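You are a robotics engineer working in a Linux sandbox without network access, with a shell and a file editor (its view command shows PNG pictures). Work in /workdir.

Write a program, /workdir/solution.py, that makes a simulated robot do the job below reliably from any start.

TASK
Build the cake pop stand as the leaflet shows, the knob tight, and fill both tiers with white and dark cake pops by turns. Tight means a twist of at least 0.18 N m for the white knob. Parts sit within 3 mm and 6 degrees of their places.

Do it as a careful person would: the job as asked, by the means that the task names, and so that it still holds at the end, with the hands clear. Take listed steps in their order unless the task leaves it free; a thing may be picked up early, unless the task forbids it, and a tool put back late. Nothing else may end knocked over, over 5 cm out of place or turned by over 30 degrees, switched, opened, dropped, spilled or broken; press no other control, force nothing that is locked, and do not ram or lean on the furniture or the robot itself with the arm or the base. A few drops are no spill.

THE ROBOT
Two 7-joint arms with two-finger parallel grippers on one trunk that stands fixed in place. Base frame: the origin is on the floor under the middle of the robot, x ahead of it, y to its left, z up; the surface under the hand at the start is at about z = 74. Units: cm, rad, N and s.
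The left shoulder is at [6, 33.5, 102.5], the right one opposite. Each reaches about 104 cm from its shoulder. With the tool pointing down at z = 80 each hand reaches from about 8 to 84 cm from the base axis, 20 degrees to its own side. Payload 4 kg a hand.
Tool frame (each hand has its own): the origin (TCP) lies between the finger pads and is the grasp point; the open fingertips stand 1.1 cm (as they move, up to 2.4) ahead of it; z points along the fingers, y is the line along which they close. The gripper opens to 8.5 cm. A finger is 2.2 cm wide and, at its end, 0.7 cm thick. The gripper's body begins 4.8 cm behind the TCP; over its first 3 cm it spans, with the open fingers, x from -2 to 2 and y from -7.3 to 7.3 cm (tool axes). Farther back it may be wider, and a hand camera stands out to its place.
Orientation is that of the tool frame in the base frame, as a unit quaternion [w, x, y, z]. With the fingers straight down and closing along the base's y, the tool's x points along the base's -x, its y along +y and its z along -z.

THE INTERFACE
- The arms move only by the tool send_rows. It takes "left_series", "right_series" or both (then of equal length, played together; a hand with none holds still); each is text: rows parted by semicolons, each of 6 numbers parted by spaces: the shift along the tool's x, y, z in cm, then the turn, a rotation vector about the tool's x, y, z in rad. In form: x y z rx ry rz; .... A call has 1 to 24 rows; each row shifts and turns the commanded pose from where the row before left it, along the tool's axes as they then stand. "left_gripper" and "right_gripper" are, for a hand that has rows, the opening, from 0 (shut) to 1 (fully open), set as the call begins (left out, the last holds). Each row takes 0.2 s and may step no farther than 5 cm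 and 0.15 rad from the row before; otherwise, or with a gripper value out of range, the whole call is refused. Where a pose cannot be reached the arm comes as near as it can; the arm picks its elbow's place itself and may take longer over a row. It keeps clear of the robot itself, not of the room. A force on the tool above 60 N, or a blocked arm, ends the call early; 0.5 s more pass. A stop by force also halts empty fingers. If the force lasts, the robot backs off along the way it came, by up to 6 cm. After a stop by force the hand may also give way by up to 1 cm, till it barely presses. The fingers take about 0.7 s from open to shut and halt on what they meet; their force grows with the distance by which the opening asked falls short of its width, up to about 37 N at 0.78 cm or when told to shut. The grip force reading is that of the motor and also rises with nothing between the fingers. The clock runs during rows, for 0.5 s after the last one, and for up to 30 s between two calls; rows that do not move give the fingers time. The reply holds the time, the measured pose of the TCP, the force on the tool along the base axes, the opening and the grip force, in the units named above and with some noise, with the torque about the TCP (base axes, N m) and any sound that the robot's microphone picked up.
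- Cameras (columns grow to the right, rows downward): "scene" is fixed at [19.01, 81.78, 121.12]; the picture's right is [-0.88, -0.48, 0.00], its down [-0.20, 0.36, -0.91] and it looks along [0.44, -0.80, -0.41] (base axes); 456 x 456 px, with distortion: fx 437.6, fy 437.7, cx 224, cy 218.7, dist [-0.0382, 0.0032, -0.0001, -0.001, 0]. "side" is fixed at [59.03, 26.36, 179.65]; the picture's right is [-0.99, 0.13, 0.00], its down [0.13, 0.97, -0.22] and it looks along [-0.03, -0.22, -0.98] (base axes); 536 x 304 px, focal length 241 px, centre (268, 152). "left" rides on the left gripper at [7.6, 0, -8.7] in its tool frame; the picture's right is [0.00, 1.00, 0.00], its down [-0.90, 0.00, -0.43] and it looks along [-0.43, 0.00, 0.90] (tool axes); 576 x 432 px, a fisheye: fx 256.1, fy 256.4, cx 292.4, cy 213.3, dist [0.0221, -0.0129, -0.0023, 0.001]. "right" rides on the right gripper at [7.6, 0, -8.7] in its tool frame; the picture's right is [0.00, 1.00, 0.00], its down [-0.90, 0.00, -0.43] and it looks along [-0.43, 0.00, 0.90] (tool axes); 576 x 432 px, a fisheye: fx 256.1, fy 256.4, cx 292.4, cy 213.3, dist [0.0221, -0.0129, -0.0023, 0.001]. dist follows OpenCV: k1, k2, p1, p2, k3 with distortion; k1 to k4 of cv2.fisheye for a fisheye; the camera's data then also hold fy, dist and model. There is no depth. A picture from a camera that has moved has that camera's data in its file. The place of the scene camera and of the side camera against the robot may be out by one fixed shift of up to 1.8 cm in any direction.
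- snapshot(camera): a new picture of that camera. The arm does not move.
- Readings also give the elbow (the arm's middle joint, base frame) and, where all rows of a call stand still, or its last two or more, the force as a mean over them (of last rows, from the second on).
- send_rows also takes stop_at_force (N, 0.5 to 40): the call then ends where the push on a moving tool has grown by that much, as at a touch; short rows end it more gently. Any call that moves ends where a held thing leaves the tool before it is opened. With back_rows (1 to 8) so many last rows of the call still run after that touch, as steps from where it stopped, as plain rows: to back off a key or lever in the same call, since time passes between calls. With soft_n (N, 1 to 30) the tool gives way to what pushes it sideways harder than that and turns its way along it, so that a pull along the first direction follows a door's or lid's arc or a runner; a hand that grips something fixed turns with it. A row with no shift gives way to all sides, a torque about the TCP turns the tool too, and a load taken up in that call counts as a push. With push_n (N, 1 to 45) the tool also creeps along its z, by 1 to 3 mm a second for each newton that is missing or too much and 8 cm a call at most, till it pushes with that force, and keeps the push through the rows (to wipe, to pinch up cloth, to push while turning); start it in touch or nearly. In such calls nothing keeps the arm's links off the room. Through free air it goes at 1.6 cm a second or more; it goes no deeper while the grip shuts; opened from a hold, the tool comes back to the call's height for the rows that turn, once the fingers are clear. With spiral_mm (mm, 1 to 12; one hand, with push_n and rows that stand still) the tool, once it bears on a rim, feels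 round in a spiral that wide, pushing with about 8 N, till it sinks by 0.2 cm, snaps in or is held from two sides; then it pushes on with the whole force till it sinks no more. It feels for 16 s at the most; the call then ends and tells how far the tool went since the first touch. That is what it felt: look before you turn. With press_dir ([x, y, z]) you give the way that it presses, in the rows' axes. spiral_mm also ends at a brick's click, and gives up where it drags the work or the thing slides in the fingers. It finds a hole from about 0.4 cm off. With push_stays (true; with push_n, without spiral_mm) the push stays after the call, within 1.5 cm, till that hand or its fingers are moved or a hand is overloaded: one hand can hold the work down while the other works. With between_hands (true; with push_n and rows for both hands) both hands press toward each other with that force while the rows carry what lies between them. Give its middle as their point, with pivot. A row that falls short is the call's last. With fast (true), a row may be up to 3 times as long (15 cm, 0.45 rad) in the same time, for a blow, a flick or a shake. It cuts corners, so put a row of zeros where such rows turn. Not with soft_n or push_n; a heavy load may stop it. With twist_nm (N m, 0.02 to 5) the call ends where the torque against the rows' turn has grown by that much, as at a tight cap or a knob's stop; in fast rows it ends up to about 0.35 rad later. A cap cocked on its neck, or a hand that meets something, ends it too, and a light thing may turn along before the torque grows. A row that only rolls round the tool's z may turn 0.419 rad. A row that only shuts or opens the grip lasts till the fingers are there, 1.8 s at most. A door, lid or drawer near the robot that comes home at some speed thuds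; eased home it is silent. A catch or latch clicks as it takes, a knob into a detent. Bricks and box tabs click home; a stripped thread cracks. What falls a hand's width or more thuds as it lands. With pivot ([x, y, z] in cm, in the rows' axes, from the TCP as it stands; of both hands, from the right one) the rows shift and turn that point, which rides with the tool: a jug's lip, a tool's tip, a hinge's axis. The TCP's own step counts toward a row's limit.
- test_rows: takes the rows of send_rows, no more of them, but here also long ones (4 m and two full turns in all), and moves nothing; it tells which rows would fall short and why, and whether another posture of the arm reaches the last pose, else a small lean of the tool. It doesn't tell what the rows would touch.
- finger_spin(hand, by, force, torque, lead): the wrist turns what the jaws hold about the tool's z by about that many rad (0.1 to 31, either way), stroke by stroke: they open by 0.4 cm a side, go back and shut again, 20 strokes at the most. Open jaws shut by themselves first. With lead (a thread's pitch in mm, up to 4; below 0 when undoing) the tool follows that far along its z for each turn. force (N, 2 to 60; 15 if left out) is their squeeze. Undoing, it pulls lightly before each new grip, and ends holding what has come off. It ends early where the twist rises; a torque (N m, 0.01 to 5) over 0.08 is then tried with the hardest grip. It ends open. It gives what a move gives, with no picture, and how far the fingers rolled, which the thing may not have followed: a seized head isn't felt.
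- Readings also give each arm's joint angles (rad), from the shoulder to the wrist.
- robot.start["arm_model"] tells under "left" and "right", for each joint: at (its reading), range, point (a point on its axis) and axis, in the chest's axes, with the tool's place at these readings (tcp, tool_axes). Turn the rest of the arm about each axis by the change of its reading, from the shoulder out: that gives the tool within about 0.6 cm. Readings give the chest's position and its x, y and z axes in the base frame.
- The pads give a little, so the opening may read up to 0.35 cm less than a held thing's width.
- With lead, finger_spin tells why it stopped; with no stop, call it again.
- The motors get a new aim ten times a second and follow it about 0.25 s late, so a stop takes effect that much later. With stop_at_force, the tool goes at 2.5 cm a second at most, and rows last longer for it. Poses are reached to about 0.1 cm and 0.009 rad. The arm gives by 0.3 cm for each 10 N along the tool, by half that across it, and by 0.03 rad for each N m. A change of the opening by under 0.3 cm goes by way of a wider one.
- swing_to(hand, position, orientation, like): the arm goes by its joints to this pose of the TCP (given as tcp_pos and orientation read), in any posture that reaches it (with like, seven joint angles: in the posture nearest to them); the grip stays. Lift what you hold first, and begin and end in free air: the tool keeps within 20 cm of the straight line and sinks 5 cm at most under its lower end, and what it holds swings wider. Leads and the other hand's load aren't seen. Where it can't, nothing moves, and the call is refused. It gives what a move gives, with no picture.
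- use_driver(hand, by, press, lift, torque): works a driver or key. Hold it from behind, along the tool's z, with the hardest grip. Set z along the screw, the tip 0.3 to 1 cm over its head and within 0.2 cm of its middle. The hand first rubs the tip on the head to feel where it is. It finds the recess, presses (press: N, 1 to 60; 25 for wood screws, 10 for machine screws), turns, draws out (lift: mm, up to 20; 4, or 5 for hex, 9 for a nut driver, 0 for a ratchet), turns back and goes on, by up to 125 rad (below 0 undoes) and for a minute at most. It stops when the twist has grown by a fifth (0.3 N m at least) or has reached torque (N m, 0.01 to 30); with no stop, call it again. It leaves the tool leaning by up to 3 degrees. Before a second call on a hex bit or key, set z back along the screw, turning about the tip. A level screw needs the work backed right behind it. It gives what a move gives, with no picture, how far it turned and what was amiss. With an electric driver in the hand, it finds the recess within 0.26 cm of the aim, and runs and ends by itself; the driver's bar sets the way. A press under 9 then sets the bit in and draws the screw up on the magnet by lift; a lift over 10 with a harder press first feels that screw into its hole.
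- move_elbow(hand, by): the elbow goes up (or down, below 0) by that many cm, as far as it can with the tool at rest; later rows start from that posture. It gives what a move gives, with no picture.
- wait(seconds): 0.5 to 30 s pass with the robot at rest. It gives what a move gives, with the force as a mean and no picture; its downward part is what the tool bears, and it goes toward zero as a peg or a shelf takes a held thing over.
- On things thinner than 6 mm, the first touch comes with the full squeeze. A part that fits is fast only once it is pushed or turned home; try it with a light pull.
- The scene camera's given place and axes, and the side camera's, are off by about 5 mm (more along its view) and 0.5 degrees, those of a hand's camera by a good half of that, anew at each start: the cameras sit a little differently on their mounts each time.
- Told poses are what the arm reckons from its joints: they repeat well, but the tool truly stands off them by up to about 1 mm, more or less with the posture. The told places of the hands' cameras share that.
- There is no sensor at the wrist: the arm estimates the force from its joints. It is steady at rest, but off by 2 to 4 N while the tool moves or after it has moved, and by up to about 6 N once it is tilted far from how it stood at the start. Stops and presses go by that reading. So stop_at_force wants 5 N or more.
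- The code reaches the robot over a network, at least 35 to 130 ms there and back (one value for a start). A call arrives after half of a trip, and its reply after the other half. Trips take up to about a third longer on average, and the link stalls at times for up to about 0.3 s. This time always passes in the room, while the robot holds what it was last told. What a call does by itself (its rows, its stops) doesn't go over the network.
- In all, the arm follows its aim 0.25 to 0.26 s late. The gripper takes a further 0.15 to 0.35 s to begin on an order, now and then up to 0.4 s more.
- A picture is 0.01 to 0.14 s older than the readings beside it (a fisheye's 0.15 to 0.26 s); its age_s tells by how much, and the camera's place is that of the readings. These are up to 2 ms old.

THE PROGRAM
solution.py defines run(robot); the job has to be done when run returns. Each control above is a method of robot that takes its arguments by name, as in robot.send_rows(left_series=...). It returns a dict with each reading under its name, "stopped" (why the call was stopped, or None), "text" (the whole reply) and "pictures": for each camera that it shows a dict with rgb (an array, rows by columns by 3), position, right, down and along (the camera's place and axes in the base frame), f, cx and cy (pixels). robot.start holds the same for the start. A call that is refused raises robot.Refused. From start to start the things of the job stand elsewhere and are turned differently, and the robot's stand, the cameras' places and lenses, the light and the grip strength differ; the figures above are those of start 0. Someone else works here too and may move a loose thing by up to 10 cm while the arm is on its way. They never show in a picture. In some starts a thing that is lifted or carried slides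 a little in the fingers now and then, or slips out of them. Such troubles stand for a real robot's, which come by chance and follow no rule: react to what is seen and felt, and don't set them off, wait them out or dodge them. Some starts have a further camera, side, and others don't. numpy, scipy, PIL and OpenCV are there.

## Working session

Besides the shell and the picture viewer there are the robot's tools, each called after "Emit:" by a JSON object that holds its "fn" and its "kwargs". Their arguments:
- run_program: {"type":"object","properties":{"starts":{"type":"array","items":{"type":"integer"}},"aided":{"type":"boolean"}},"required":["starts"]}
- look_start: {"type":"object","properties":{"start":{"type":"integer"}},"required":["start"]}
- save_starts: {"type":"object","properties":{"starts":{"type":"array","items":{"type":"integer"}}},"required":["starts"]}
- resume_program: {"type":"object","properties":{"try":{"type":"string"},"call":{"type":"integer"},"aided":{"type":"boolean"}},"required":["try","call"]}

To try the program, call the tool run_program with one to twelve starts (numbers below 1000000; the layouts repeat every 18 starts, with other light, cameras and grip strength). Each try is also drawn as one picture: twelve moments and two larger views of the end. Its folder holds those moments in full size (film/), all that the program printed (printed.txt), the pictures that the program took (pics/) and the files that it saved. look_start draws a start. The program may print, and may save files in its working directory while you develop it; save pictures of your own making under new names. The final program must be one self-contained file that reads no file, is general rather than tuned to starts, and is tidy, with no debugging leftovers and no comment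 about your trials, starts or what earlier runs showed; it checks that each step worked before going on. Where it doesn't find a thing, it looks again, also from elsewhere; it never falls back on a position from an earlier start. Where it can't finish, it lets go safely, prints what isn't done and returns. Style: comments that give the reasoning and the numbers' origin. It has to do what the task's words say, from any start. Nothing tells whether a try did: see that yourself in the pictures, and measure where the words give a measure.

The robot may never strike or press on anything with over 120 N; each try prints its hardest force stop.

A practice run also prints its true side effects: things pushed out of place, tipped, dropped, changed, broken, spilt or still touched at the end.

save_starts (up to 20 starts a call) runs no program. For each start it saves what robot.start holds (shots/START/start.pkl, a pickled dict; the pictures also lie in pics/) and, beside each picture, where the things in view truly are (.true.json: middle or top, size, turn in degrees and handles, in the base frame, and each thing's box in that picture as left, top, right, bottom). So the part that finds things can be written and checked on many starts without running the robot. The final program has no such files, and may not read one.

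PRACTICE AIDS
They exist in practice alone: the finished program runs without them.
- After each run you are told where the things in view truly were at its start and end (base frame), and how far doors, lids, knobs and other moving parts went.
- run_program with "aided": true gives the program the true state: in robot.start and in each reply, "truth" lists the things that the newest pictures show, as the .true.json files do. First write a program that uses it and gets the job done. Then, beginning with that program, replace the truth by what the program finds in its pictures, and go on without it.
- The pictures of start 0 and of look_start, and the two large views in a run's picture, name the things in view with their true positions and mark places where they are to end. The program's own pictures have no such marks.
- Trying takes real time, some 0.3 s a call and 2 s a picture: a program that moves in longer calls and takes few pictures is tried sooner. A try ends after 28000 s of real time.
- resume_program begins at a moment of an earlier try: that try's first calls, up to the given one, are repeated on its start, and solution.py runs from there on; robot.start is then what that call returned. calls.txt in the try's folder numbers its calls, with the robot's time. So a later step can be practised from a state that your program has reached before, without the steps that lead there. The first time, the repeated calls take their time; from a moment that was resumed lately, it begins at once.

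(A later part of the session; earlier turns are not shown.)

View /workdir/v/a.png

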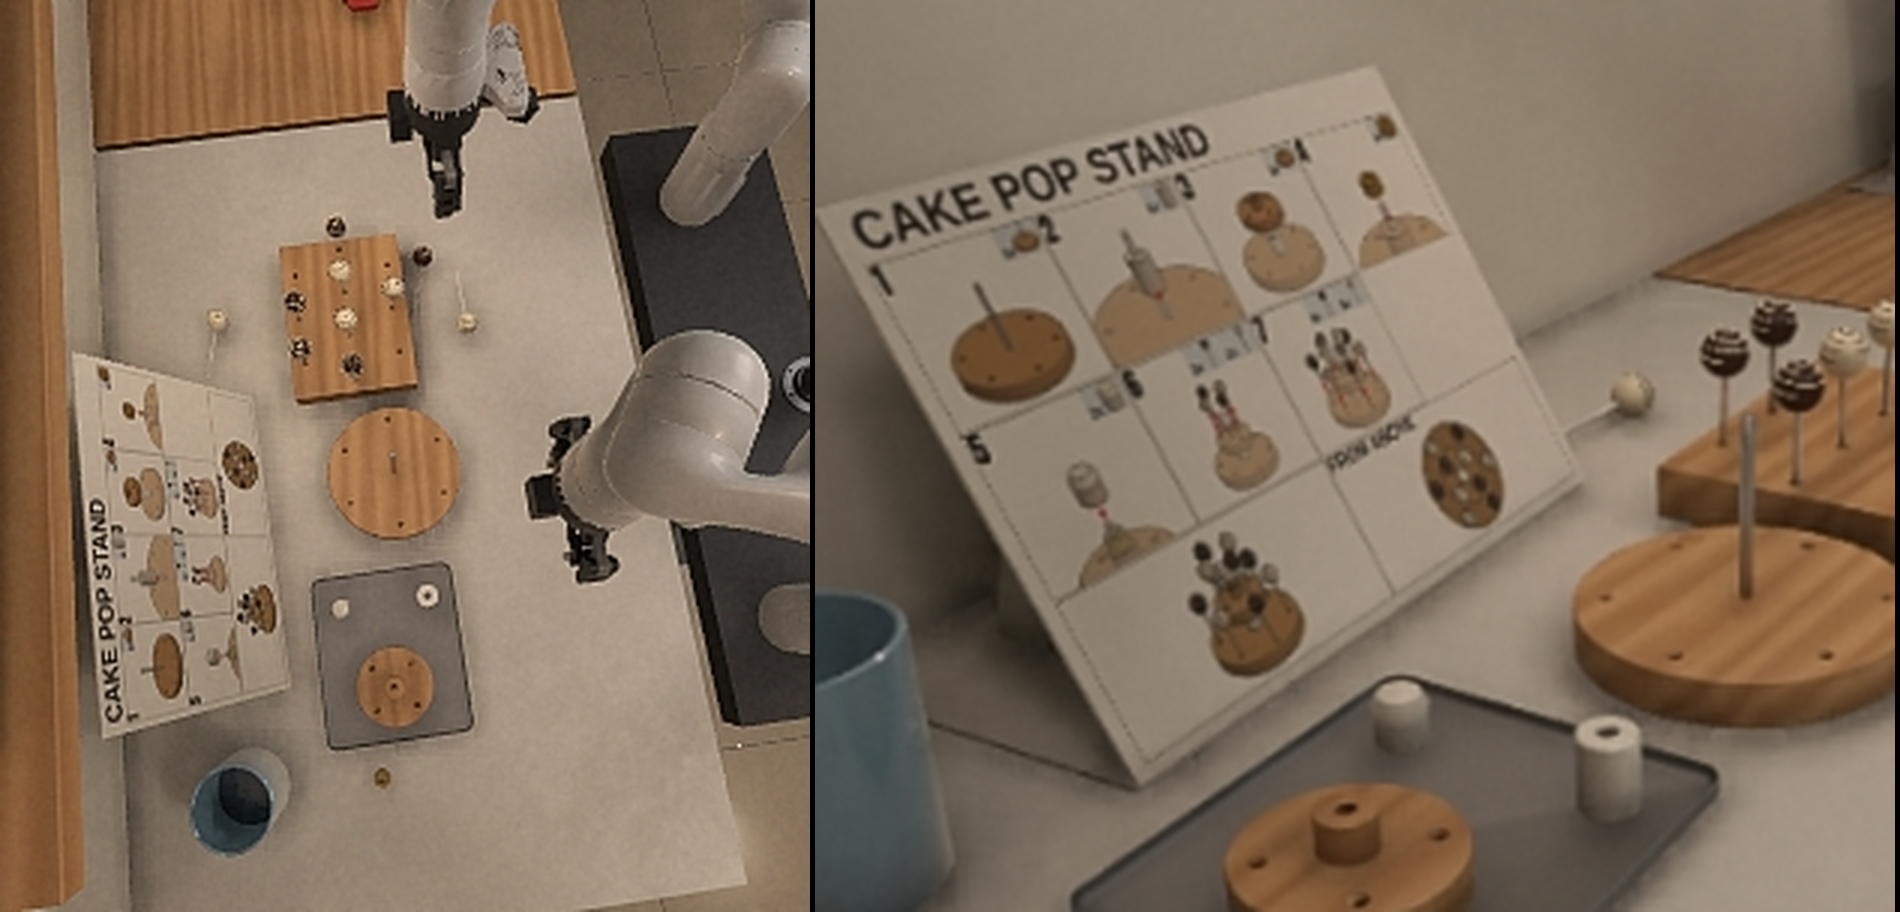

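```bash
cd /workdir; cat > lib0.py <<'E'
import numpy as np, cv2, pickle, json
from scipy.spatial.transform import Rotation as Rot
def unit(v):
    v=np.asarray(v,float); return v/np.linalg.norm(v,axis=-1,keepdims=True)
class Cam:
    def __init__(s,p):
        s.rgb=p.get('rgb'); s.pos=np.array(p['position'],float)
        R=np.array([p['right'],p['down'],p['along']],float).T
        u,_,vt=np.linalg.svd(R); s.R=u@vt
        s.fx=p['f']; s.fy=p.get('fy',p['f']); s.cx=p['cx']; s.cy=p['cy']
        s.model=p.get('model'); s.dist=np.array(p.get('dist',[0]*5),float)
    def project(s,P):
        q=(np.asarray(P,float)-s.pos)@s.R
        x,y,z=q[...,0],q[...,1],q[...,2]
        if s.model=='fisheye':
            r=np.hypot(x,y)+1e-12; t=np.arctan2(r,z); k=s.dist; t2=t*t
            d=t*(1+t2*(k[0]+t2*(k[1]+t2*(k[2]+t2*k[3]))))/r
            u,v=x*d,y*d
        else:
            a,b=x/z,y/z; r2=a*a+b*b; k1,k2,p1,p2,k3=s.dist
            g=1+r2*(k1+r2*(k2+r2*k3))
            u=a*g+2*p1*a*b+p2*(r2+2*a*a); v=b*g+p1*(r2+2*b*b)+2*p2*a*b
        return np.stack([u*s.fx+s.cx,v*s.fy+s.cy],-1)
    def ray(s,uv):
        uv=np.asarray(uv,float); u=(uv[...,0]-s.cx)/s.fx; v=(uv[...,1]-s.cy)/s.fy
        if s.model=='fisheye':
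            d=np.hypot(u,v)+1e-12; t=d.copy(); k=s.dist
            for _ in range(8):
                t2=t*t; t=d/(1+t2*(k[0]+t2*(k[1]+t2*(k[2]+t2*k[3]))))
            q=np.stack([u/d*np.sin(t),v/d*np.sin(t),np.cos(t)],-1)
        else:
            a,b=u.copy(),v.copy(); k1,k2,p1,p2,k3=s.dist
            for _ in range(8):
                r2=a*a+b*b; g=1+r2*(k1+r2*(k2+r2*k3))
                a,b=(u-2*p1*a*b-p2*(r2+2*a*a))/g,(v-p1*(r2+2*b*b)-2*p2*a*b)/g
            q=unit(np.stack([a,b,np.ones_like(a)],-1))
        return q@s.R.T
    def onz(s,uv,z):
        d=s.ray(uv); return s.pos+d*((z-s.pos[2])/d[...,2])[...,None]
def tri(cams,uvs):
    A=np.zeros((3,3)); b=np.zeros(3)
    for c,uv in zip(cams,uvs):
        d=c.ray(uv); M=np.eye(3)-np.outer(d,d); A+=M; b+=M@c.pos
    return np.linalg.solve(A,b)
def start(s): return pickle.load(open(f'shots/{s}/start.pkl','rb'))
E
python3 -c "
from lib0 import *
d=start(0); sc=Cam(d['pictures']['scene']); sd=Cam(d['pictures']['side'])
f1=lambda x,y:np.array([x/3+130,y/3]); f2=lambda x,y:np.array([(x-815)/4,y/4+90])
for a,b in [((103,737),(816,208)),((73,352),(1376,65)),((250,397),(1581,482)),((289,686),(1140,783))]:
    print(tri([sd,sc],[f1(*a),f2(*b)]).round(1))
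print(sd.onz(f1(745,880),74),sd.onz(f1(578,97),74),sd.onz(f1(100,150),74))
print(sd.onz(f1(230,810),90))
"

```

```text
[ 91.6  33.6 101.9]
[ 93.2  -8.3 101.7]
[79.  -9.3 75. ]
[77.  33.  75.6]
[20.14629799 65.78111815 74.        ] [ 20.35778137 -54.60221007  74.        ] [100.39899196 -55.1660235   74.        ]
[82.75393073 44.8834336  90.        ]
```

```bash
cd /workdir; cat > mot0.py <<'E'
DOWN=np.array([[-1,0,0],[0,1,0],[0,0,-1.]])
def rz(a): return Rot.from_rotvec([0,0,a]).as_matrix()
def ry(a): return Rot.from_rotvec([0,a,0]).as_matrix()
def rx(a): return Rot.from_rotvec([a,0,0]).as_matrix()
class Hand:
    def __init__(s,robot,side,st):
        s.robot=robot; s.side=side; s.take(st)
    def take(s,r):
        s.r=r; s.p=np.array(r[s.side+'_tcp_pos'],float); q=r[s.side+'_orientation']
        s.R=Rot.from_quat([q[1],q[2],q[3],q[0]]).as_matrix()
        s.F=np.array(r[s.side+'_wrist_force']); s.w=r[s.side+'_grip_width']; return r
    def rows(s,way,step=4.0,turn=0.13):
        p,R=s.p,s.R; out=[]
        for P,Q in way:
            P=np.asarray(P,float); Q=R if Q is None else Q
            rv=Rot.from_matrix(R.T@Q).as_rotvec()
            n=max(1,int(np.ceil(max(np.linalg.norm(P-p)/step,np.linalg.norm(rv)/turn))))
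            d=(P-p)/n; dR=Rot.from_rotvec(rv/n).as_matrix()
            for i in range(n):
                out.append(np.r_[R.T@d,rv/n]); R=R@dR
            p=P
        return out
    def send(s,rows,grip=None,**k):
        for i in range(0,len(rows),24):
            a={s.side+'_series':';'.join(' '.join('%.4f'%v for v in r) for r in rows[i:i+24])}
            if grip is not None: a[s.side+'_gripper']=grip
            r=s.take(s.robot.send_rows(**a,**k))
            if r['stopped']: print('STOPPED',r['stopped']); break
        return r
    def go(s,p,R=None,grip=None,step=4.0,**k):
        r=s.send(s.rows([(p,R)],step),grip,**k)
        e=s.p-np.asarray(p); ea=Rot.from_matrix(s.R@R.T).as_rotvec() if R is not None else np.zeros(3)
        print('go',s.side,np.round(p,2),'err',e.round(2),ea.round(4),'F',s.F,'w',s.w,'t',r['t'],list(r['pictures']))
        return r
    def look(s):
        r=s.robot.snapshot(camera=s.side); return r
E
cat lib0.py mot0.py > solution.py; cat >> solution.py <<'E'
CAMP=np.array([7.6,0,-8.7])
def run(robot):
    L=Hand(robot,'left',robot.start); Rr=Hand(robot,'right',robot.start)
    R=ry(-np.radians(36))@DOWN
    n=np.array([-0.88,0,0.475]); up=np.array([0.475,0,0.88])
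    c0=np.array([78,12,75.3])
    L.go([55,17,108],R)
    for h,y,d in [(17,12,28),(24,25,16),(24,12,16),(24,0,16),(17,0,16),(17,12,16),(17,25,16)]:
        c=c0+up*h+n*d; c[1]=y; c[0]-=(y-12)*0.045
        L.go(c-R@CAMP,R); r=L.look()
    print(r['text'])
    R=ry(-np.radians(15))@DOWN
    for y in (22,2):
        c=np.array([65,y,97.])
        L.go(c-R@CAMP+[0,0,6],R); L.go(c-R@CAMP+[0,0,2],R); r=L.look()
    L.go([60,5,105],DOWN)
    L.go([58.6,5,92],DOWN); L.look()
    L.go([62.4,34.2,92],DOWN); L.look()
    L.go([62.4,34.2,84],DOWN); L.look()
    L.go([65.6,45.8,80],DOWN); L.look()
    L.go([65.6,45.8,84],DOWN)
    L.go([68.4,23,84],DOWN); L.look()
    L.go([56.4,23,83],DOWN); L.look()
    L.go([56.4,23,100],DOWN,grip=0); L.look()
    Rr.go([44.7,-20.4,82],DOWN); Rr.look()
    Rr.go([44.7,-20.4,92],DOWN); 
    Rr.go([60,-20.4,92],DOWN); Rr.look()
E
```

```text
(no output)
```

Emit:
{"fn": "run_program", "kwargs": {"starts": [0], "aided": true}}

```text
start 0: the program ran to its end; ended at 44 s after 42 calls; force stops 0; side effects: none; picture: runs/002_start0/film.png
truly, at the start (base frame, cm): round stand foot middle [58.6, 5.0, 80.7], turned -91.0 degrees; white column middle [56.4, 23.0, 76.4], turned -90.0 degrees; upper tier middle [62.4, 34.2, 76.6], turned -90.0 degrees; brass collar middle [65.6, 45.8, 74.6], turned -89.0 degrees; white cake pop middle [44.7, -20.4, 75.0], turned 180.0 degrees; dark cake pop middle [50.9, -24.6, 75.0], turned -15.0 degrees; white cake pop middle [55.3, -19.5, 80.0], turned -90.0 degrees; dark cake pop middle [62.4, -9.0, 80.0], turned -90.0 degrees; white cake pop middle [62.4, -15.9, 80.0], turned -90.0 degrees; dark cake pop middle [62.3, -30.0, 80.0], turned -90.0 degrees; white cake pop middle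 [62.4, -23.1, 80.0], turned -90.0 degrees; dark cake pop middle [69.3, -19.4, 80.0], turned -90.0 degrees; white cake pop middle [83.1, -18.4, 75.0], turned -18.0 degrees; dark cake pop middle [69.3, -12.4, 80.0], turned -90.0 degrees; white knob middle [68.4, 23.0, 75.9], turned -90.0 degrees; drying block middle [62.4, -19.5, 75.8], turned -90.0 degrees
truly, at the end (base frame, cm): round stand foot middle [58.6, 5.0, 80.7], turned -91.0 degrees; white column middle [56.4, 23.0, 76.4], turned -90.0 degrees; upper tier middle [62.4, 34.2, 76.6], turned -90.0 degrees; brass collar middle [65.6, 45.8, 74.6], turned -89.0 degrees; white cake pop middle [44.7, -20.4, 75.0], turned 180.0 degrees; dark cake pop middle [50.9, -24.6, 75.0], turned -15.0 degrees; white cake pop middle [55.3, -19.5, 80.0], turned -90.0 degrees; dark cake pop middle [62.4, -9.0, 80.0], turned -90.0 degrees; white cake pop middle [62.4, -15.9, 80.0], turned -90.0 degrees; dark cake pop middle [62.3, -30.0, 80.0], turned -90.0 degrees; white cake pop middle [62.4, -23.1, 80.0], turned -90.0 degrees; dark cake pop middle [69.3, -19.4, 80.0], turned -90.0 degrees; white cake pop middle [83.1, -18.4, 75.0], turned -18.0 degrees; dark cake pop middle [69.3, -12.4, 80.0], turned -90.0 degrees; white knob middle [68.4, 23.0, 75.9], turned -90.0 degrees; drying block middle [62.4, -19.5, 75.8], turned -90.0 degrees
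eft [ 72.7   12.   100.99] err [0.12 0.02 0.03] [-0.0019 -0.0019  0.0057] F [-0.4 -0.4  0.8] w 8.51 t 3.2 []
go left [ 86.    25.   101.45] err [-0.11 -0.07  0.06] [-0.0013 -0.0038 -0.0025] F [0.  1.  0.4] w 8.51 t 5.8 []
go left [ 86.58  12.   101.45] err [0.06 0.08 0.  ] [0.0045 0.0019 0.0057] F [ 0.3  2.  -0.7] w 8.51 t 7.3 []
go left [ 87.12   0.   101.45] err [-0.19  2.76  0.01] [-0.0063 -0.0044  0.    ] F [-0.7 -0.9  0.5] w 8.51 t 10.0 []
go left [83.8   0.   95.29] err [0.04 0.24 0.12] [ 0.0031 -0.0063 -0.0032] F [0.6 0.4 1.3] w 8.51 t 11.4 []
go left [83.26 12.   95.29] err [-0.1  -0.2  -0.29] [0.     0.0044 0.    ] F [0.1 0.  1.7] w 8.51 t 13.6 []
go left [82.67 25.   95.29] err [ 0.06 -0.1  -0.01] [0.     0.0044 0.    ] F [1.3 1.9 1.1] w 8.51 t 15.9 []
taken
go left [74.59 22.   96.56] err [-0.01  0.14  0.05] [-0.0045 -0.003   0.0034] F [-0.6 -0.5 -0.4] w 8.51 t 18.0 []
go left [74.59 22.   92.56] err [-0.    0.03  0.02] [ 0.0005  0.0012 -0.004 ] F [ 0.3  0.4 -0.5] w 8.51 t 19.2 []
go left [74.59  2.   96.56] err [-0.03  0.01  0.09] [-0.0015 -0.0011 -0.0042] F [-2.4 -0.3  1.2] w 8.51 t 21.9 []
go left [74.59  2.   92.56] err [-0.05 -0.18 -0.21] [-0.0005  0.0012  0.004 ] F [ 0.6 -0.9  0.7] w 8.51 t 23.7 []
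go left [ 60   5 105] err [0.04 0.02 0.02] [ 0.006 -0.006  0.004] F [ 0.  -0.5 -0.9] w 8.51 t 25.5 []
go left [58.6  5.  92. ] err [-0.1  -0.14  0.16] [-0.002  0.002 -0.006] F [-0.7 -0.4  0. ] w 8.51 t 26.9 []
go left [62.4 34.2 92. ] err [-0.05  0.13 -0.14] [-0.006  0.006 -0.002] F [ 0.8 -1.1 -1. ] w 8.51 t 29.3 []
go left [62.4 34.2 84. ] err [-0.03 -0.05  0.01] [0.004 0.    0.002] F [ 0.1 -1.7  1.5] w 8.51 t 30.6 []
go left [65.6 45.8 80. ] err [0.03 0.1  0.  ] [0.    0.    0.002] F [ 0.1  0.7 -0.2] w 8.51 t 32.2 []
go left [65.6 45.8 84. ] err [-0.04 -0.04  0.01] [ 0.004 -0.002  0.002] F [-0.1 -0.5 -1.3] w 8.51 t 33.4 []
go left [68.4 23.  84. ] err [0.02 0.11 0.11] [0.004 0.002 0.004] F [-0.3  0.2 -1. ] w 8.51 t 35.2 []
go left [56.4 23.  83. ] err [-0.04  0.03 -0.02] [-0.006 -0.006 -0.006] F [ 0.5 -0.6 -0.4] w 8.51 t 36.8 []
go left [ 56.4  23.  100. ] err [0.09 0.02 0.03] [0.    0.004 0.   ] F [-0.4 -0.8 -1.3] w 0.0 t 38.5 []
go right [ 44.7 -20.4  82. ] err [-0.08  0.03  0.01] [0. 0. 0.] F [-0.8  1.1 -0.5] w 8.51 t 40.7 []
go right [ 44.7 -20.4  92. ] err [ 0.02 -0.04  0.03] [ 0.002 -0.004  0.   ] F [-1.  -0.8  1.9] w 8.51 t 42.0 []
go right [ 60.  -20.4  92. ] err [ 0.08 -0.02 -0.12] [0.002 0.008 0.   ] F [0.  0.8 0.4] w 8.51 t 43.6 []
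```

```bash
cd /workdir; ls runs/002_start0 runs/002_start0/pics; head -20 runs/002_start0/calls.txt | cut -c1-300; python3 -c "
from PIL import Image
import glob
fs=sorted(glob.glob('runs/002_start0/pics/*left.png'))
print(fs)
"
```

```text
runs/002_start0:
calls.txt
film
film.png
pics
printed.txt
solution.py

runs/002_start0/pics:
000_left.json
000_left.png
000_right.json
000_right.png
000_scene.json
000_scene.png
000_side.json
000_side.png
003_left.json
003_left.png
006_left.json
006_left.png
008_left.json
008_left.png
010_left.json
010_left.png
013_left.json
013_left.png
015_left.json
015_left.png
017_left.json
017_left.png
021_left.json
021_left.png
025_left.json
025_left.png
028_left.json
028_left.png
031_left.json
031_left.png
033_left.json
033_left.png
035_left.json
035_left.png
039_left.json
039_left.png
041_left.json
041_left.png
043_left.json
043_left.png
046_right.json
046_right.png
049_right.json
049_right.png
1 1.6 s send_rows
2 3.2 s send_rows
3 3.4 s snapshot
4 5.8 s send_rows
5 5.9 s snapshot
6 7.3 s send_rows
7 7.5 s snapshot
8 10.0 s send_rows
9 10.1 s snapshot
10 11.4 s send_rows
11 11.6 s snapshot
12 13.6 s send_rows
13 13.7 s snapshot
14 15.9 s send_rows
15 16.0 s snapshot
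16 18.0 s send_rows
17 19.2 s send_rows
18 19.3 s snapshot
19 21.9 s send_rows
20 23.7 s send_rows
['runs/002_start0/pics/000_left.png', 'runs/002_start0/pics/003_left.png', 'runs/002_start0/pics/006_left.png', 'runs/002_start0/pics/008_left.png', 'runs/002_start0/pics/010_left.png', 'runs/002_start0/pics/013_left.png', 'runs/002_start0/pics/015_left.png', 'runs/002_start0/pics/017_left.png', 'runs/002_start0/pics/021_left.png', 'runs/002_start0/pics/025_left.png', 'runs/002_start0/pics/028_left.png', 'runs/002_start0/pics/031_left.png', 'runs/002_start0/pics/033_left.png', 'runs/002_start0/pics/035_left.png', 'runs/002_start0/pics/039_left.png', 'runs/002_start0/pics/041_left.png', 'runs/002_start0/pics/043_left.png']
```

```bash
cd /workdir; cat > mont.py <<'E'
import sys
from PIL import Image, ImageDraw
# usage: mont.py out cols scale rot crop(l,t,r,b or -) files...
out,cols,scale,rot,crop=sys.argv[1:6]; fs=sys.argv[6:]
cols=int(cols); scale=float(scale); ims=[]
for f in fs:
    im=Image.open(f).convert('RGB')
    if crop!='-': im=im.crop(tuple(int(v) for v in crop.split(',')))
    if int(rot): im=im.rotate(int(rot),expand=True)
    im=im.resize((int(im.width*scale),int(im.height*scale)),Image.LANCZOS)
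    ImageDraw.Draw(im).text((3,3),f.split('/')[-1],fill=(255,255,0))
    ims.append(im)
w=max(i.width for i in ims); h=max(i.height for i in ims)
W=Image.new('RGB',(w*cols,h*((len(ims)+cols-1)//cols)))
for i,im in enumerate(ims): W.paste(im,((i%cols)*w,(i//cols)*h))
W.save(out)
E
P=runs/002_start0/pics; python3 mont.py v/a.png 2 2 180 70,0,510,330 $P/006_left.png $P/010_left.png $P/015_left.png $P/013_left.png;  python3 mont.py v/b.png 2 2.2 180 70,60,510,330 $P/021_left.png $P/025_left.png
```

```text
(no output)
```

View /workdir/v/a.png

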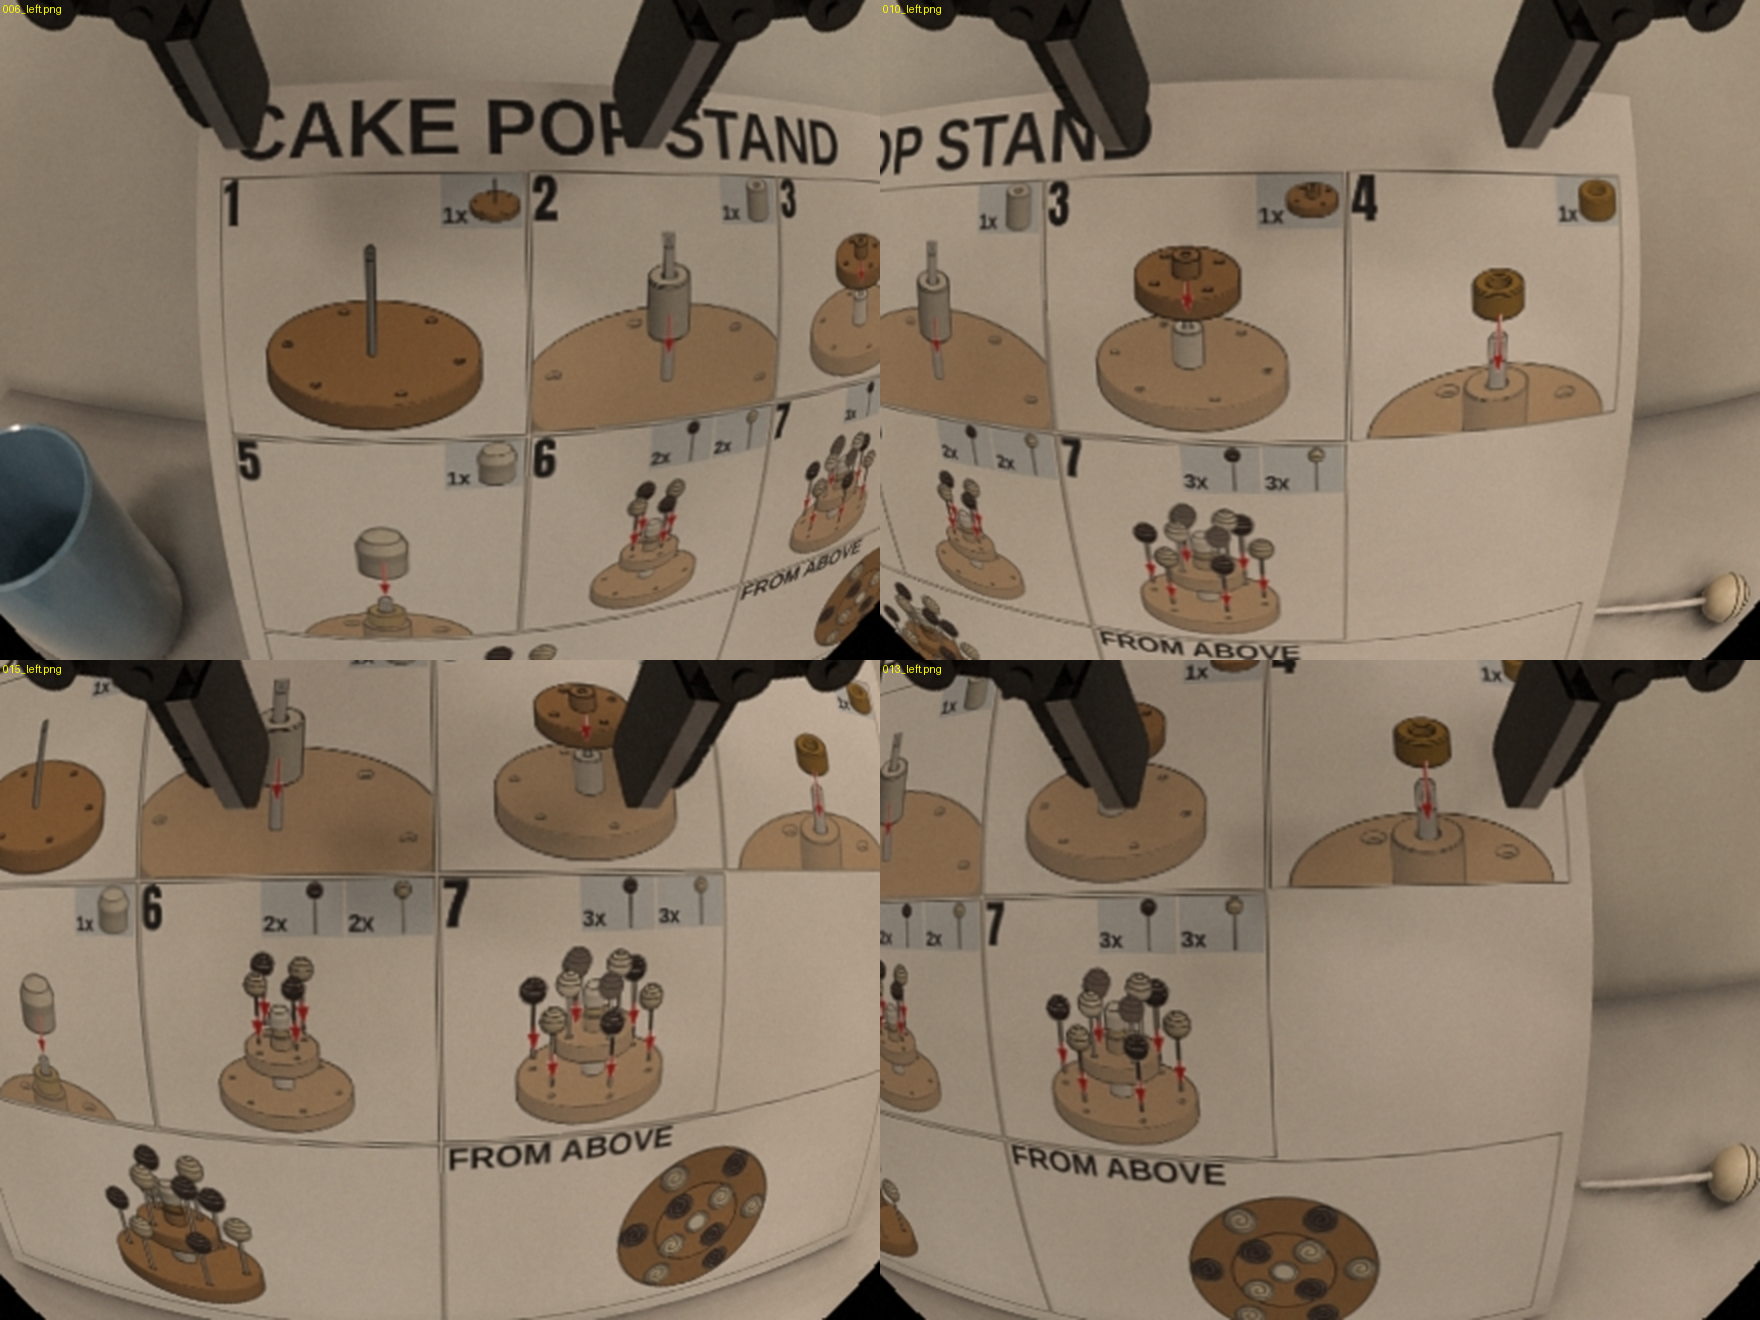

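View /workdir/v/b.png

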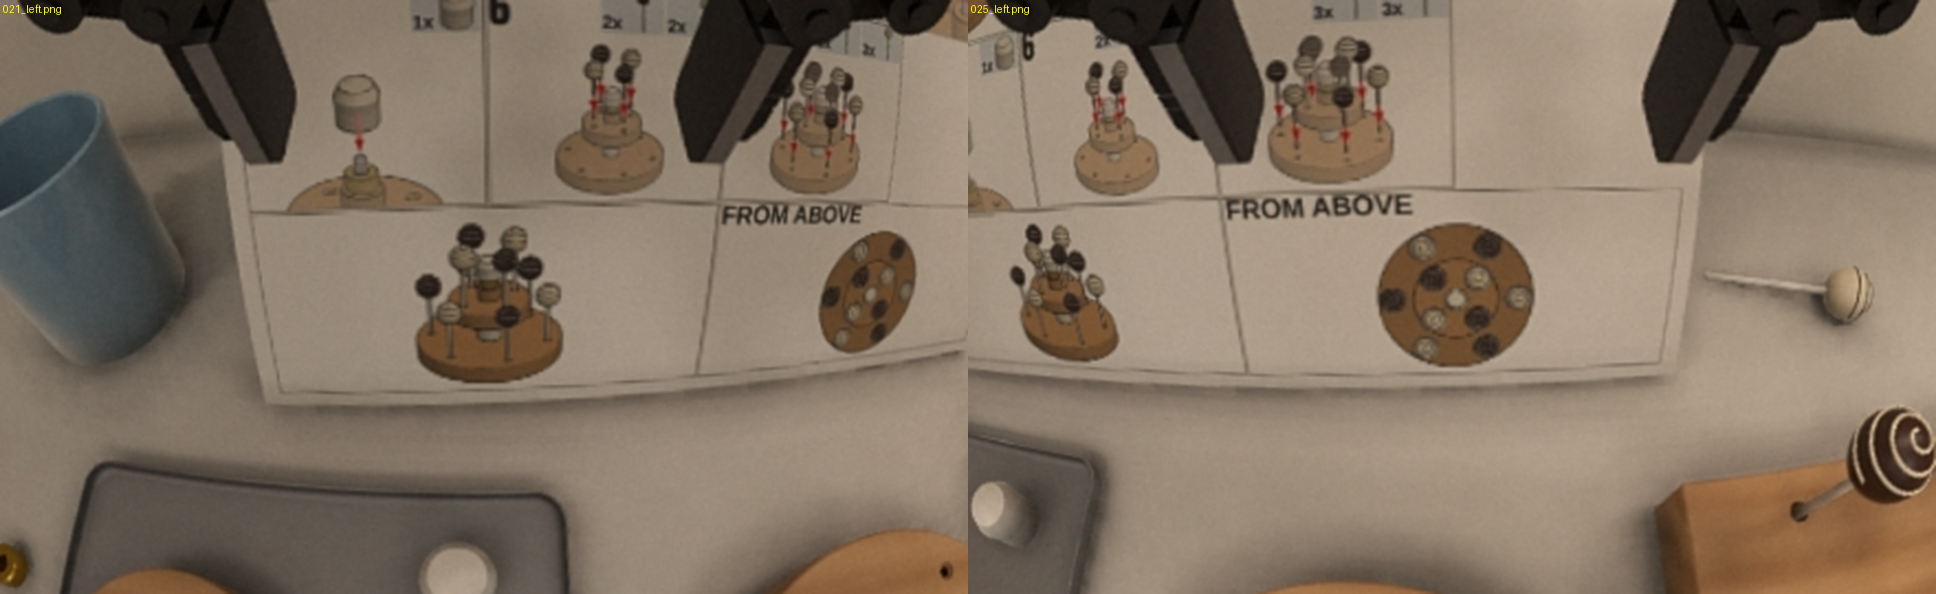

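```bash
cd /workdir; P=runs/002_start0/pics; python3 mont.py v/a.png 3 1.1 0 - $P/028_left.png $P/031_left.png $P/033_left.png $P/035_left.png $P/039_left.png $P/041_left.png $P/043_left.png $P/046_right.png $P/049_right.png
```

```text
(no output)
```

View /workdir/v/a.png

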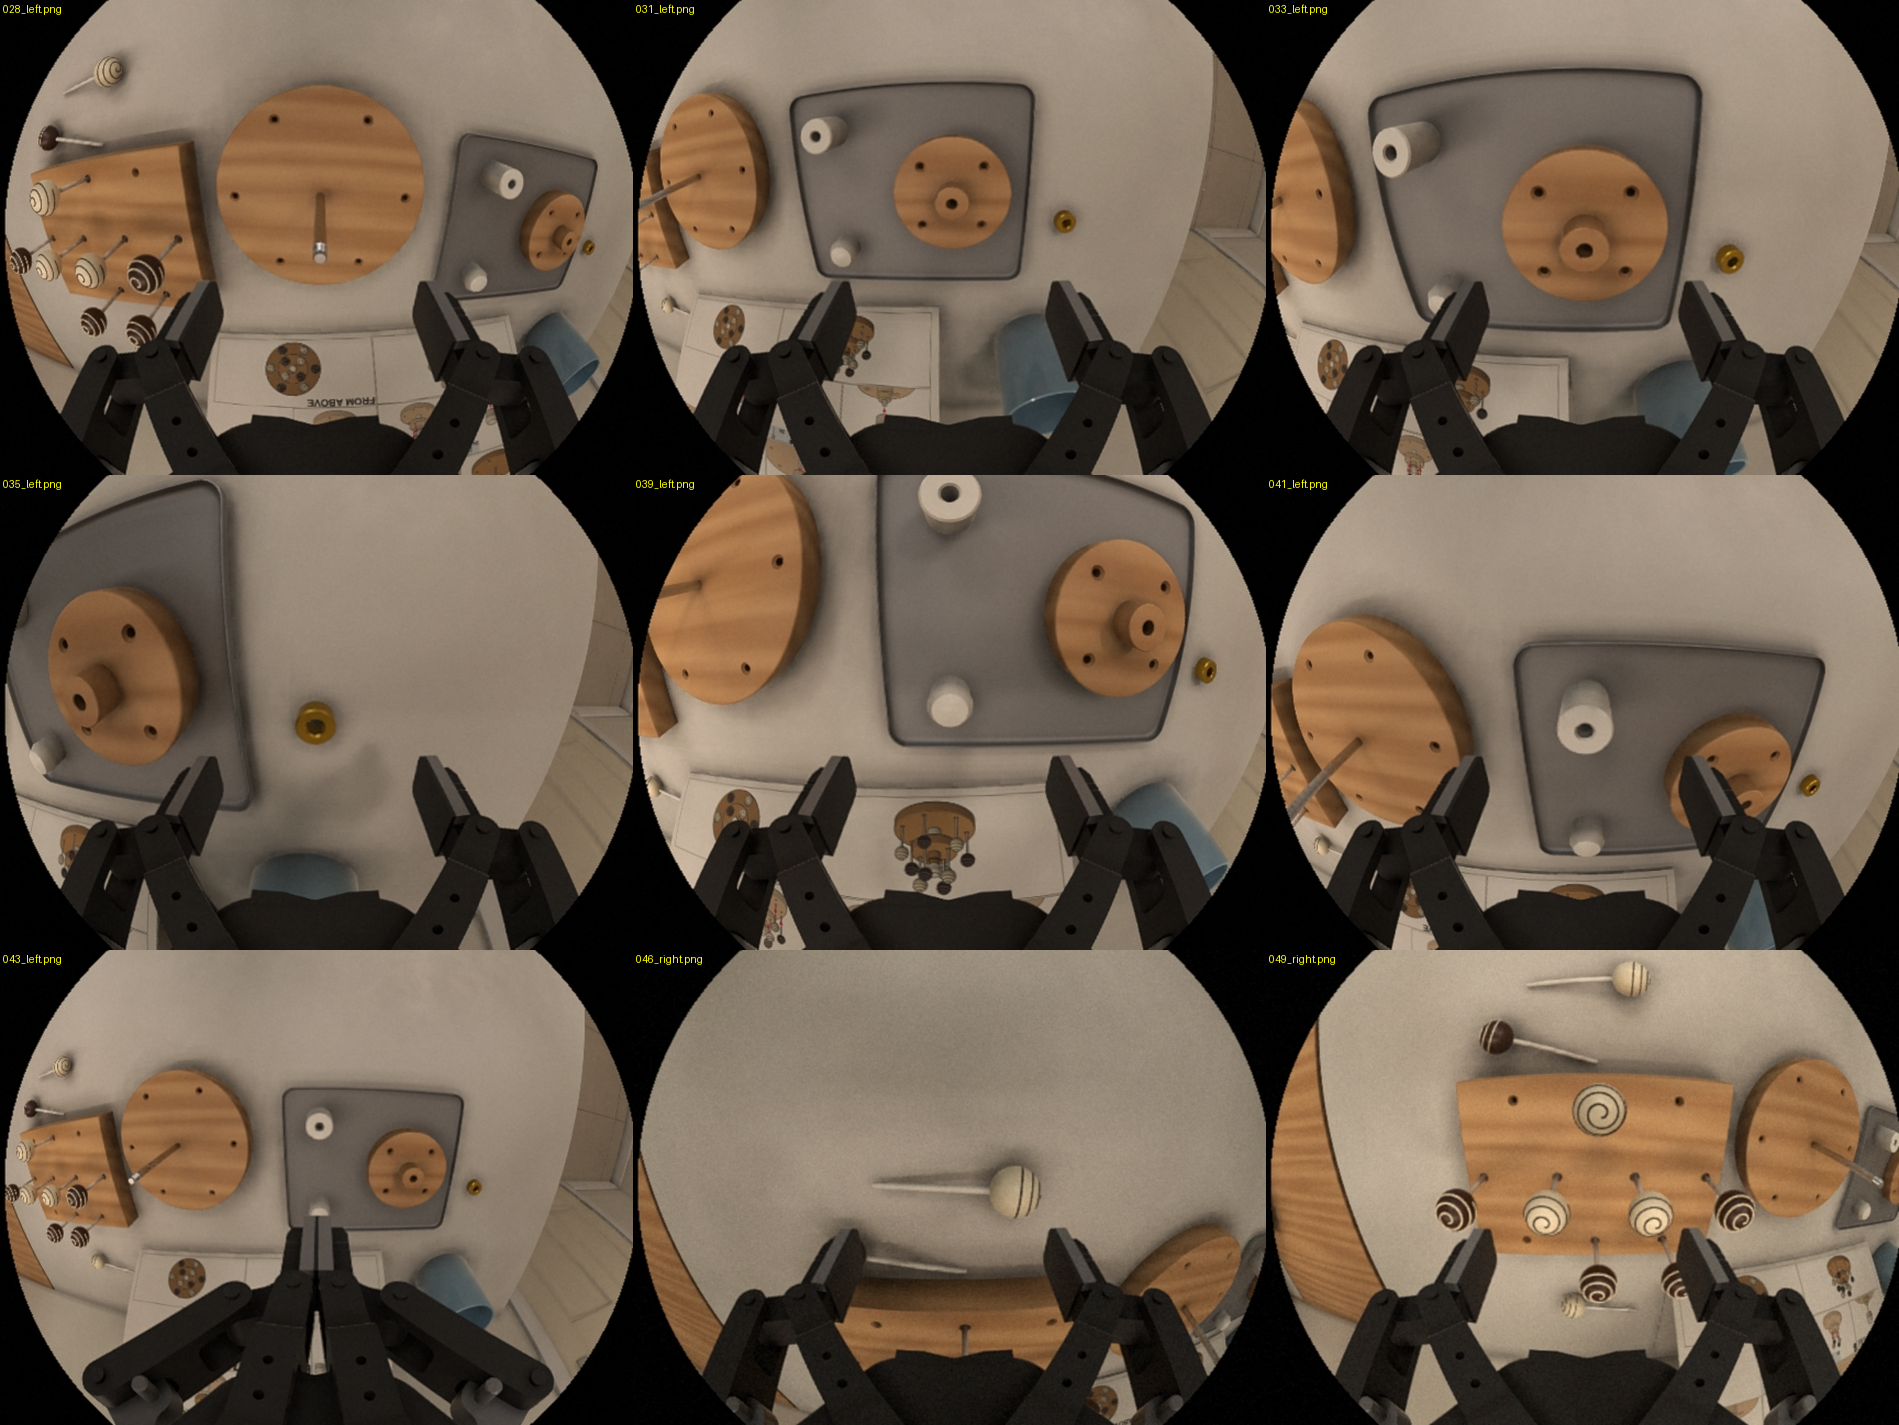

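Emit:
{"fn": "save_starts", "kwargs": {"starts": [18,19,20,21,22,23,24,25,26,27,28,29,30,31,32,33,34,35]}}

```text
shots/18: start.pkl, pics/000_scene.true.json, pics/000_right.true.json, pics/000_left.true.json, pics/000_side.true.json
shots/19: start.pkl, pics/000_scene.true.json, pics/000_right.true.json, pics/000_left.true.json, pics/000_side.true.json
shots/20: start.pkl, pics/000_scene.true.json, pics/000_right.true.json, pics/000_left.true.json, pics/000_side.true.json
shots/21: start.pkl, pics/000_scene.true.json, pics/000_right.true.json, pics/000_left.true.json, pics/000_side.true.json
shots/22: start.pkl, pics/000_scene.true.json, pics/000_right.true.json, pics/000_left.true.json, pics/000_side.true.json
shots/23: start.pkl, pics/000_scene.true.json, pics/000_right.true.json, pics/000_left.true.json, pics/000_side.true.json
shots/24: start.pkl, pics/000_scene.true.json, pics/000_right.true.json, pics/000_left.true.json, pics/000_side.true.json
shots/25: start.pkl, pics/000_scene.true.json, pics/000_right.true.json, pics/000_left.true.json, pics/000_side.true.json
shots/26: start.pkl, pics/000_scene.true.json, pics/000_right.true.json, pics/000_left.true.json, pics/000_side.true.json
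shots/27: start.pkl, pics/000_scene.true.json, pics/000_right.true.json, pics/000_left.true.json, pics/000_side.true.json
shots/28: start.pkl, pics/000_scene.true.json, pics/000_right.true.json, pics/000_left.true.json, pics/000_side.true.json
shots/29: start.pkl, pics/000_scene.true.json, pics/000_right.true.json, pics/000_left.true.json, pics/000_side.true.json
shots/30: start.pkl, pics/000_scene.true.json, pics/000_right.true.json, pics/000_left.true.json, pics/000_side.true.json
shots/31: start.pkl, pics/000_scene.true.json, pics/000_right.true.json, pics/000_left.true.json, pics/000_side.true.json
shots/32: start.pkl, pics/000_scene.true.json, pics/000_right.true.json, pics/000_left.true.json, pics/000_side.true.json
shots/33: start.pkl, pics/000_scene.true.json, pics/000_right.true.json, pics/000_left.true.json, pics/000_side.true.json
shots/34: start.pkl, pics/000_scene.true.json, pics/000_right.true.json, pics/000_left.true.json, pics/000_side.true.json
shots/35: start.pkl, pics/000_scene.true.json, pics/000_right.true.json, pics/000_left.true.json, pics/000_side.true.json
```

```bash
cd /workdir; cat > top.py <<'E'
from lib0 import *
from PIL import Image
W=Image.new('RGB',(6*320,3*480))
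for s in range(18):
    d=start(s); c=Cam(d['pictures']['side'])
    xs=np.arange(105,25,-0.25); ys=np.arange(70,-50,-0.25)
    X,Y=np.meshgrid(xs,ys[::-1]); P=np.stack([X,Y,np.full_like(X,74)],-1)
    uv=c.project(P).astype(np.float32)
    im=cv2.remap(c.rgb,uv[...,0],uv[...,1],cv2.INTER_CUBIC)
    cv2.putText(im,str(s),(5,20),0,0.7,(255,255,0),2)
    W.paste(Image.fromarray(im),((s%6)*320,(s//6)*480))
W.save('v/a.png')
E
python3 top.py; cat > cmp.py <<'E'
import json,pickle,glob,numpy as np
def things(s):
    seen={}
    for f in glob.glob(f'shots/{s}/pics/*.true.json'):
        for t in json.load(open(f))['things']: seen[(t['name'],tuple(t['centre']))]=t
    return seen
if __name__=='__main__':
  for s in range(18,36):
    a,b=things(s),things(s-18); d=pickle.load(open(f'shots/{s}/start.pkl','rb'))
    print(s,list(d['pictures']),d['left_tcp_pos'],d['pictures']['left']['f'],d['pictures']['left']['cx'],[k for k in a if k not in b],[k for k in b if k not in a])
E
python3 cmp.py
```

```text
18 ['scene', 'right', 'left', 'side'] [44.04, 13.23, 105.13] 256.1 292.4 [] []
19 ['scene', 'right', 'left', 'side'] [47.53, 26.43, 105.35] 256.1 292.4 [] []
20 ['scene', 'right', 'left', 'side'] [43.67, 14.45, 110.29] 256.1 292.4 [('dark cake pop', (67.3, -25.1, 80.0)), ('dark cake pop', (81.4, -13.9, 75.0))] [('dark cake pop', (67.3, -25.0, 80.0)), ('dark cake pop', (81.4, -13.8, 75.0))]
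21 ['scene', 'right', 'left', 'side'] [53.67, 8.46, 99.75] 256.1 292.4 [('white cake pop', (62.4, -25.9, 80.0)), ('dark cake pop', (62.3, -40.1, 80.0)), ('stand parts tray', (62.4, 20.0, 74.5))] [('white cake pop', (62.5, -25.9, 80.0)), ('dark cake pop', (62.3, -40.0, 80.0)), ('drying block', (62.4, -29.5, 75.8))]
22 ['scene', 'right', 'left', 'side'] [42.05, 18.62, 108.91] 256.1 292.4 [('drying block', (67.4, -9.5, 75.8))] [('stand parts tray', (67.7, 40.1, 74.5))]
23 ['scene', 'right', 'left', 'side'] [44.47, 11.69, 106.66] 256.1 292.4 [('brass collar', (49.8, 34.9, 74.6)), ('white cake pop', (49.1, -19.3, 75.0)), ('dark cake pop', (62.3, -30.1, 80.0))] [('brass collar', (49.7, 34.9, 74.6)), ('white cake pop', (49.1, -19.2, 75.0)), ('dark cake pop', (62.3, -30.0, 80.0))]
24 ['scene', 'right', 'left', 'side'] [44.4, 11.91, 109.47] 256.1 292.4 [('drying block', (67.4, -24.5, 75.8))] [('stand parts tray', (68.1, 25.8, 74.5))]
25 ['scene', 'right', 'left', 'side'] [43.72, 32.28, 109.15] 256.1 292.4 [] []
26 ['scene', 'right', 'left', 'side'] [41.14, 20.6, 109.72] 256.1 292.4 [] []
27 ['scene', 'right', 'left', 'side'] [49.32, 22.75, 102.29] 256.1 292.4 [('white cake pop', (66.3, 8.0, 77.3))] [('white cake pop', (66.2, 8.1, 77.3))]
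28 ['scene', 'right', 'left', 'side'] [48.58, 24.32, 100.86] 256.1 292.4 [('white cake pop', (55.3, -4.5, 80.0)), ('dark cake pop', (62.3, -15.0, 80.0)), ('dark cake pop', (72.4, 6.0, 75.0)), ('white knob', (64.9, 38.6, 75.9))] [('white cake pop', (55.3, -4.6, 80.0)), ('dark cake pop', (62.3, -15.1, 80.0)), ('dark cake pop', (72.4, 5.9, 75.0)), ('white knob', (64.9, 38.5, 75.9))]
29 ['scene', 'right', 'left', 'side'] [42.81, 16.75, 106.21] 256.1 292.4 [] []
30 ['scene', 'right', 'left', 'side'] [41.0, 20.82, 108.73] 256.1 292.4 [] []
31 ['scene', 'right', 'left', 'side'] [45.64, 29.47, 107.31] 256.1 292.4 [('white column', (44.9, 35.9, 76.0)), ('upper tier', (66.2, 52.3, 76.6)), ('white cake pop', (60.3, -4.5, 80.0)), ('dark cake pop', (67.3, -15.0, 80.0))] [('white column', (44.9, 35.8, 76.0)), ('upper tier', (66.2, 52.2, 76.6)), ('white cake pop', (60.3, -4.6, 80.0)), ('dark cake pop', (67.3, -15.1, 80.0))]
32 ['scene', 'right', 'left', 'side'] [44.15, 12.62, 105.8] 256.1 292.4 [] []
33 ['scene', 'right', 'left', 'side'] [45.08, 9.17, 109.56] 256.1 292.4 [] []
34 ['scene', 'right', 'left', 'side'] [51.75, 16.6, 102.02] 256.1 292.4 [('drying block', (62.4, -19.5, 75.8))] [('stand parts tray', (62.4, 30.0, 74.5))]
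35 ['scene', 'right', 'left', 'side'] [49.56, 22.29, 103.96] 256.1 292.4 [('dark cake pop', (67.3, -20.0, 80.0)), ('dark cake pop', (74.9, 4.1, 75.0)), ('drying block', (67.4, -9.5, 75.8))] [('dark cake pop', (67.3, -20.1, 80.0)), ('dark cake pop', (74.9, 4.0, 75.0)), ('stand parts tray', (67.4, 40.0, 74.5))]
```

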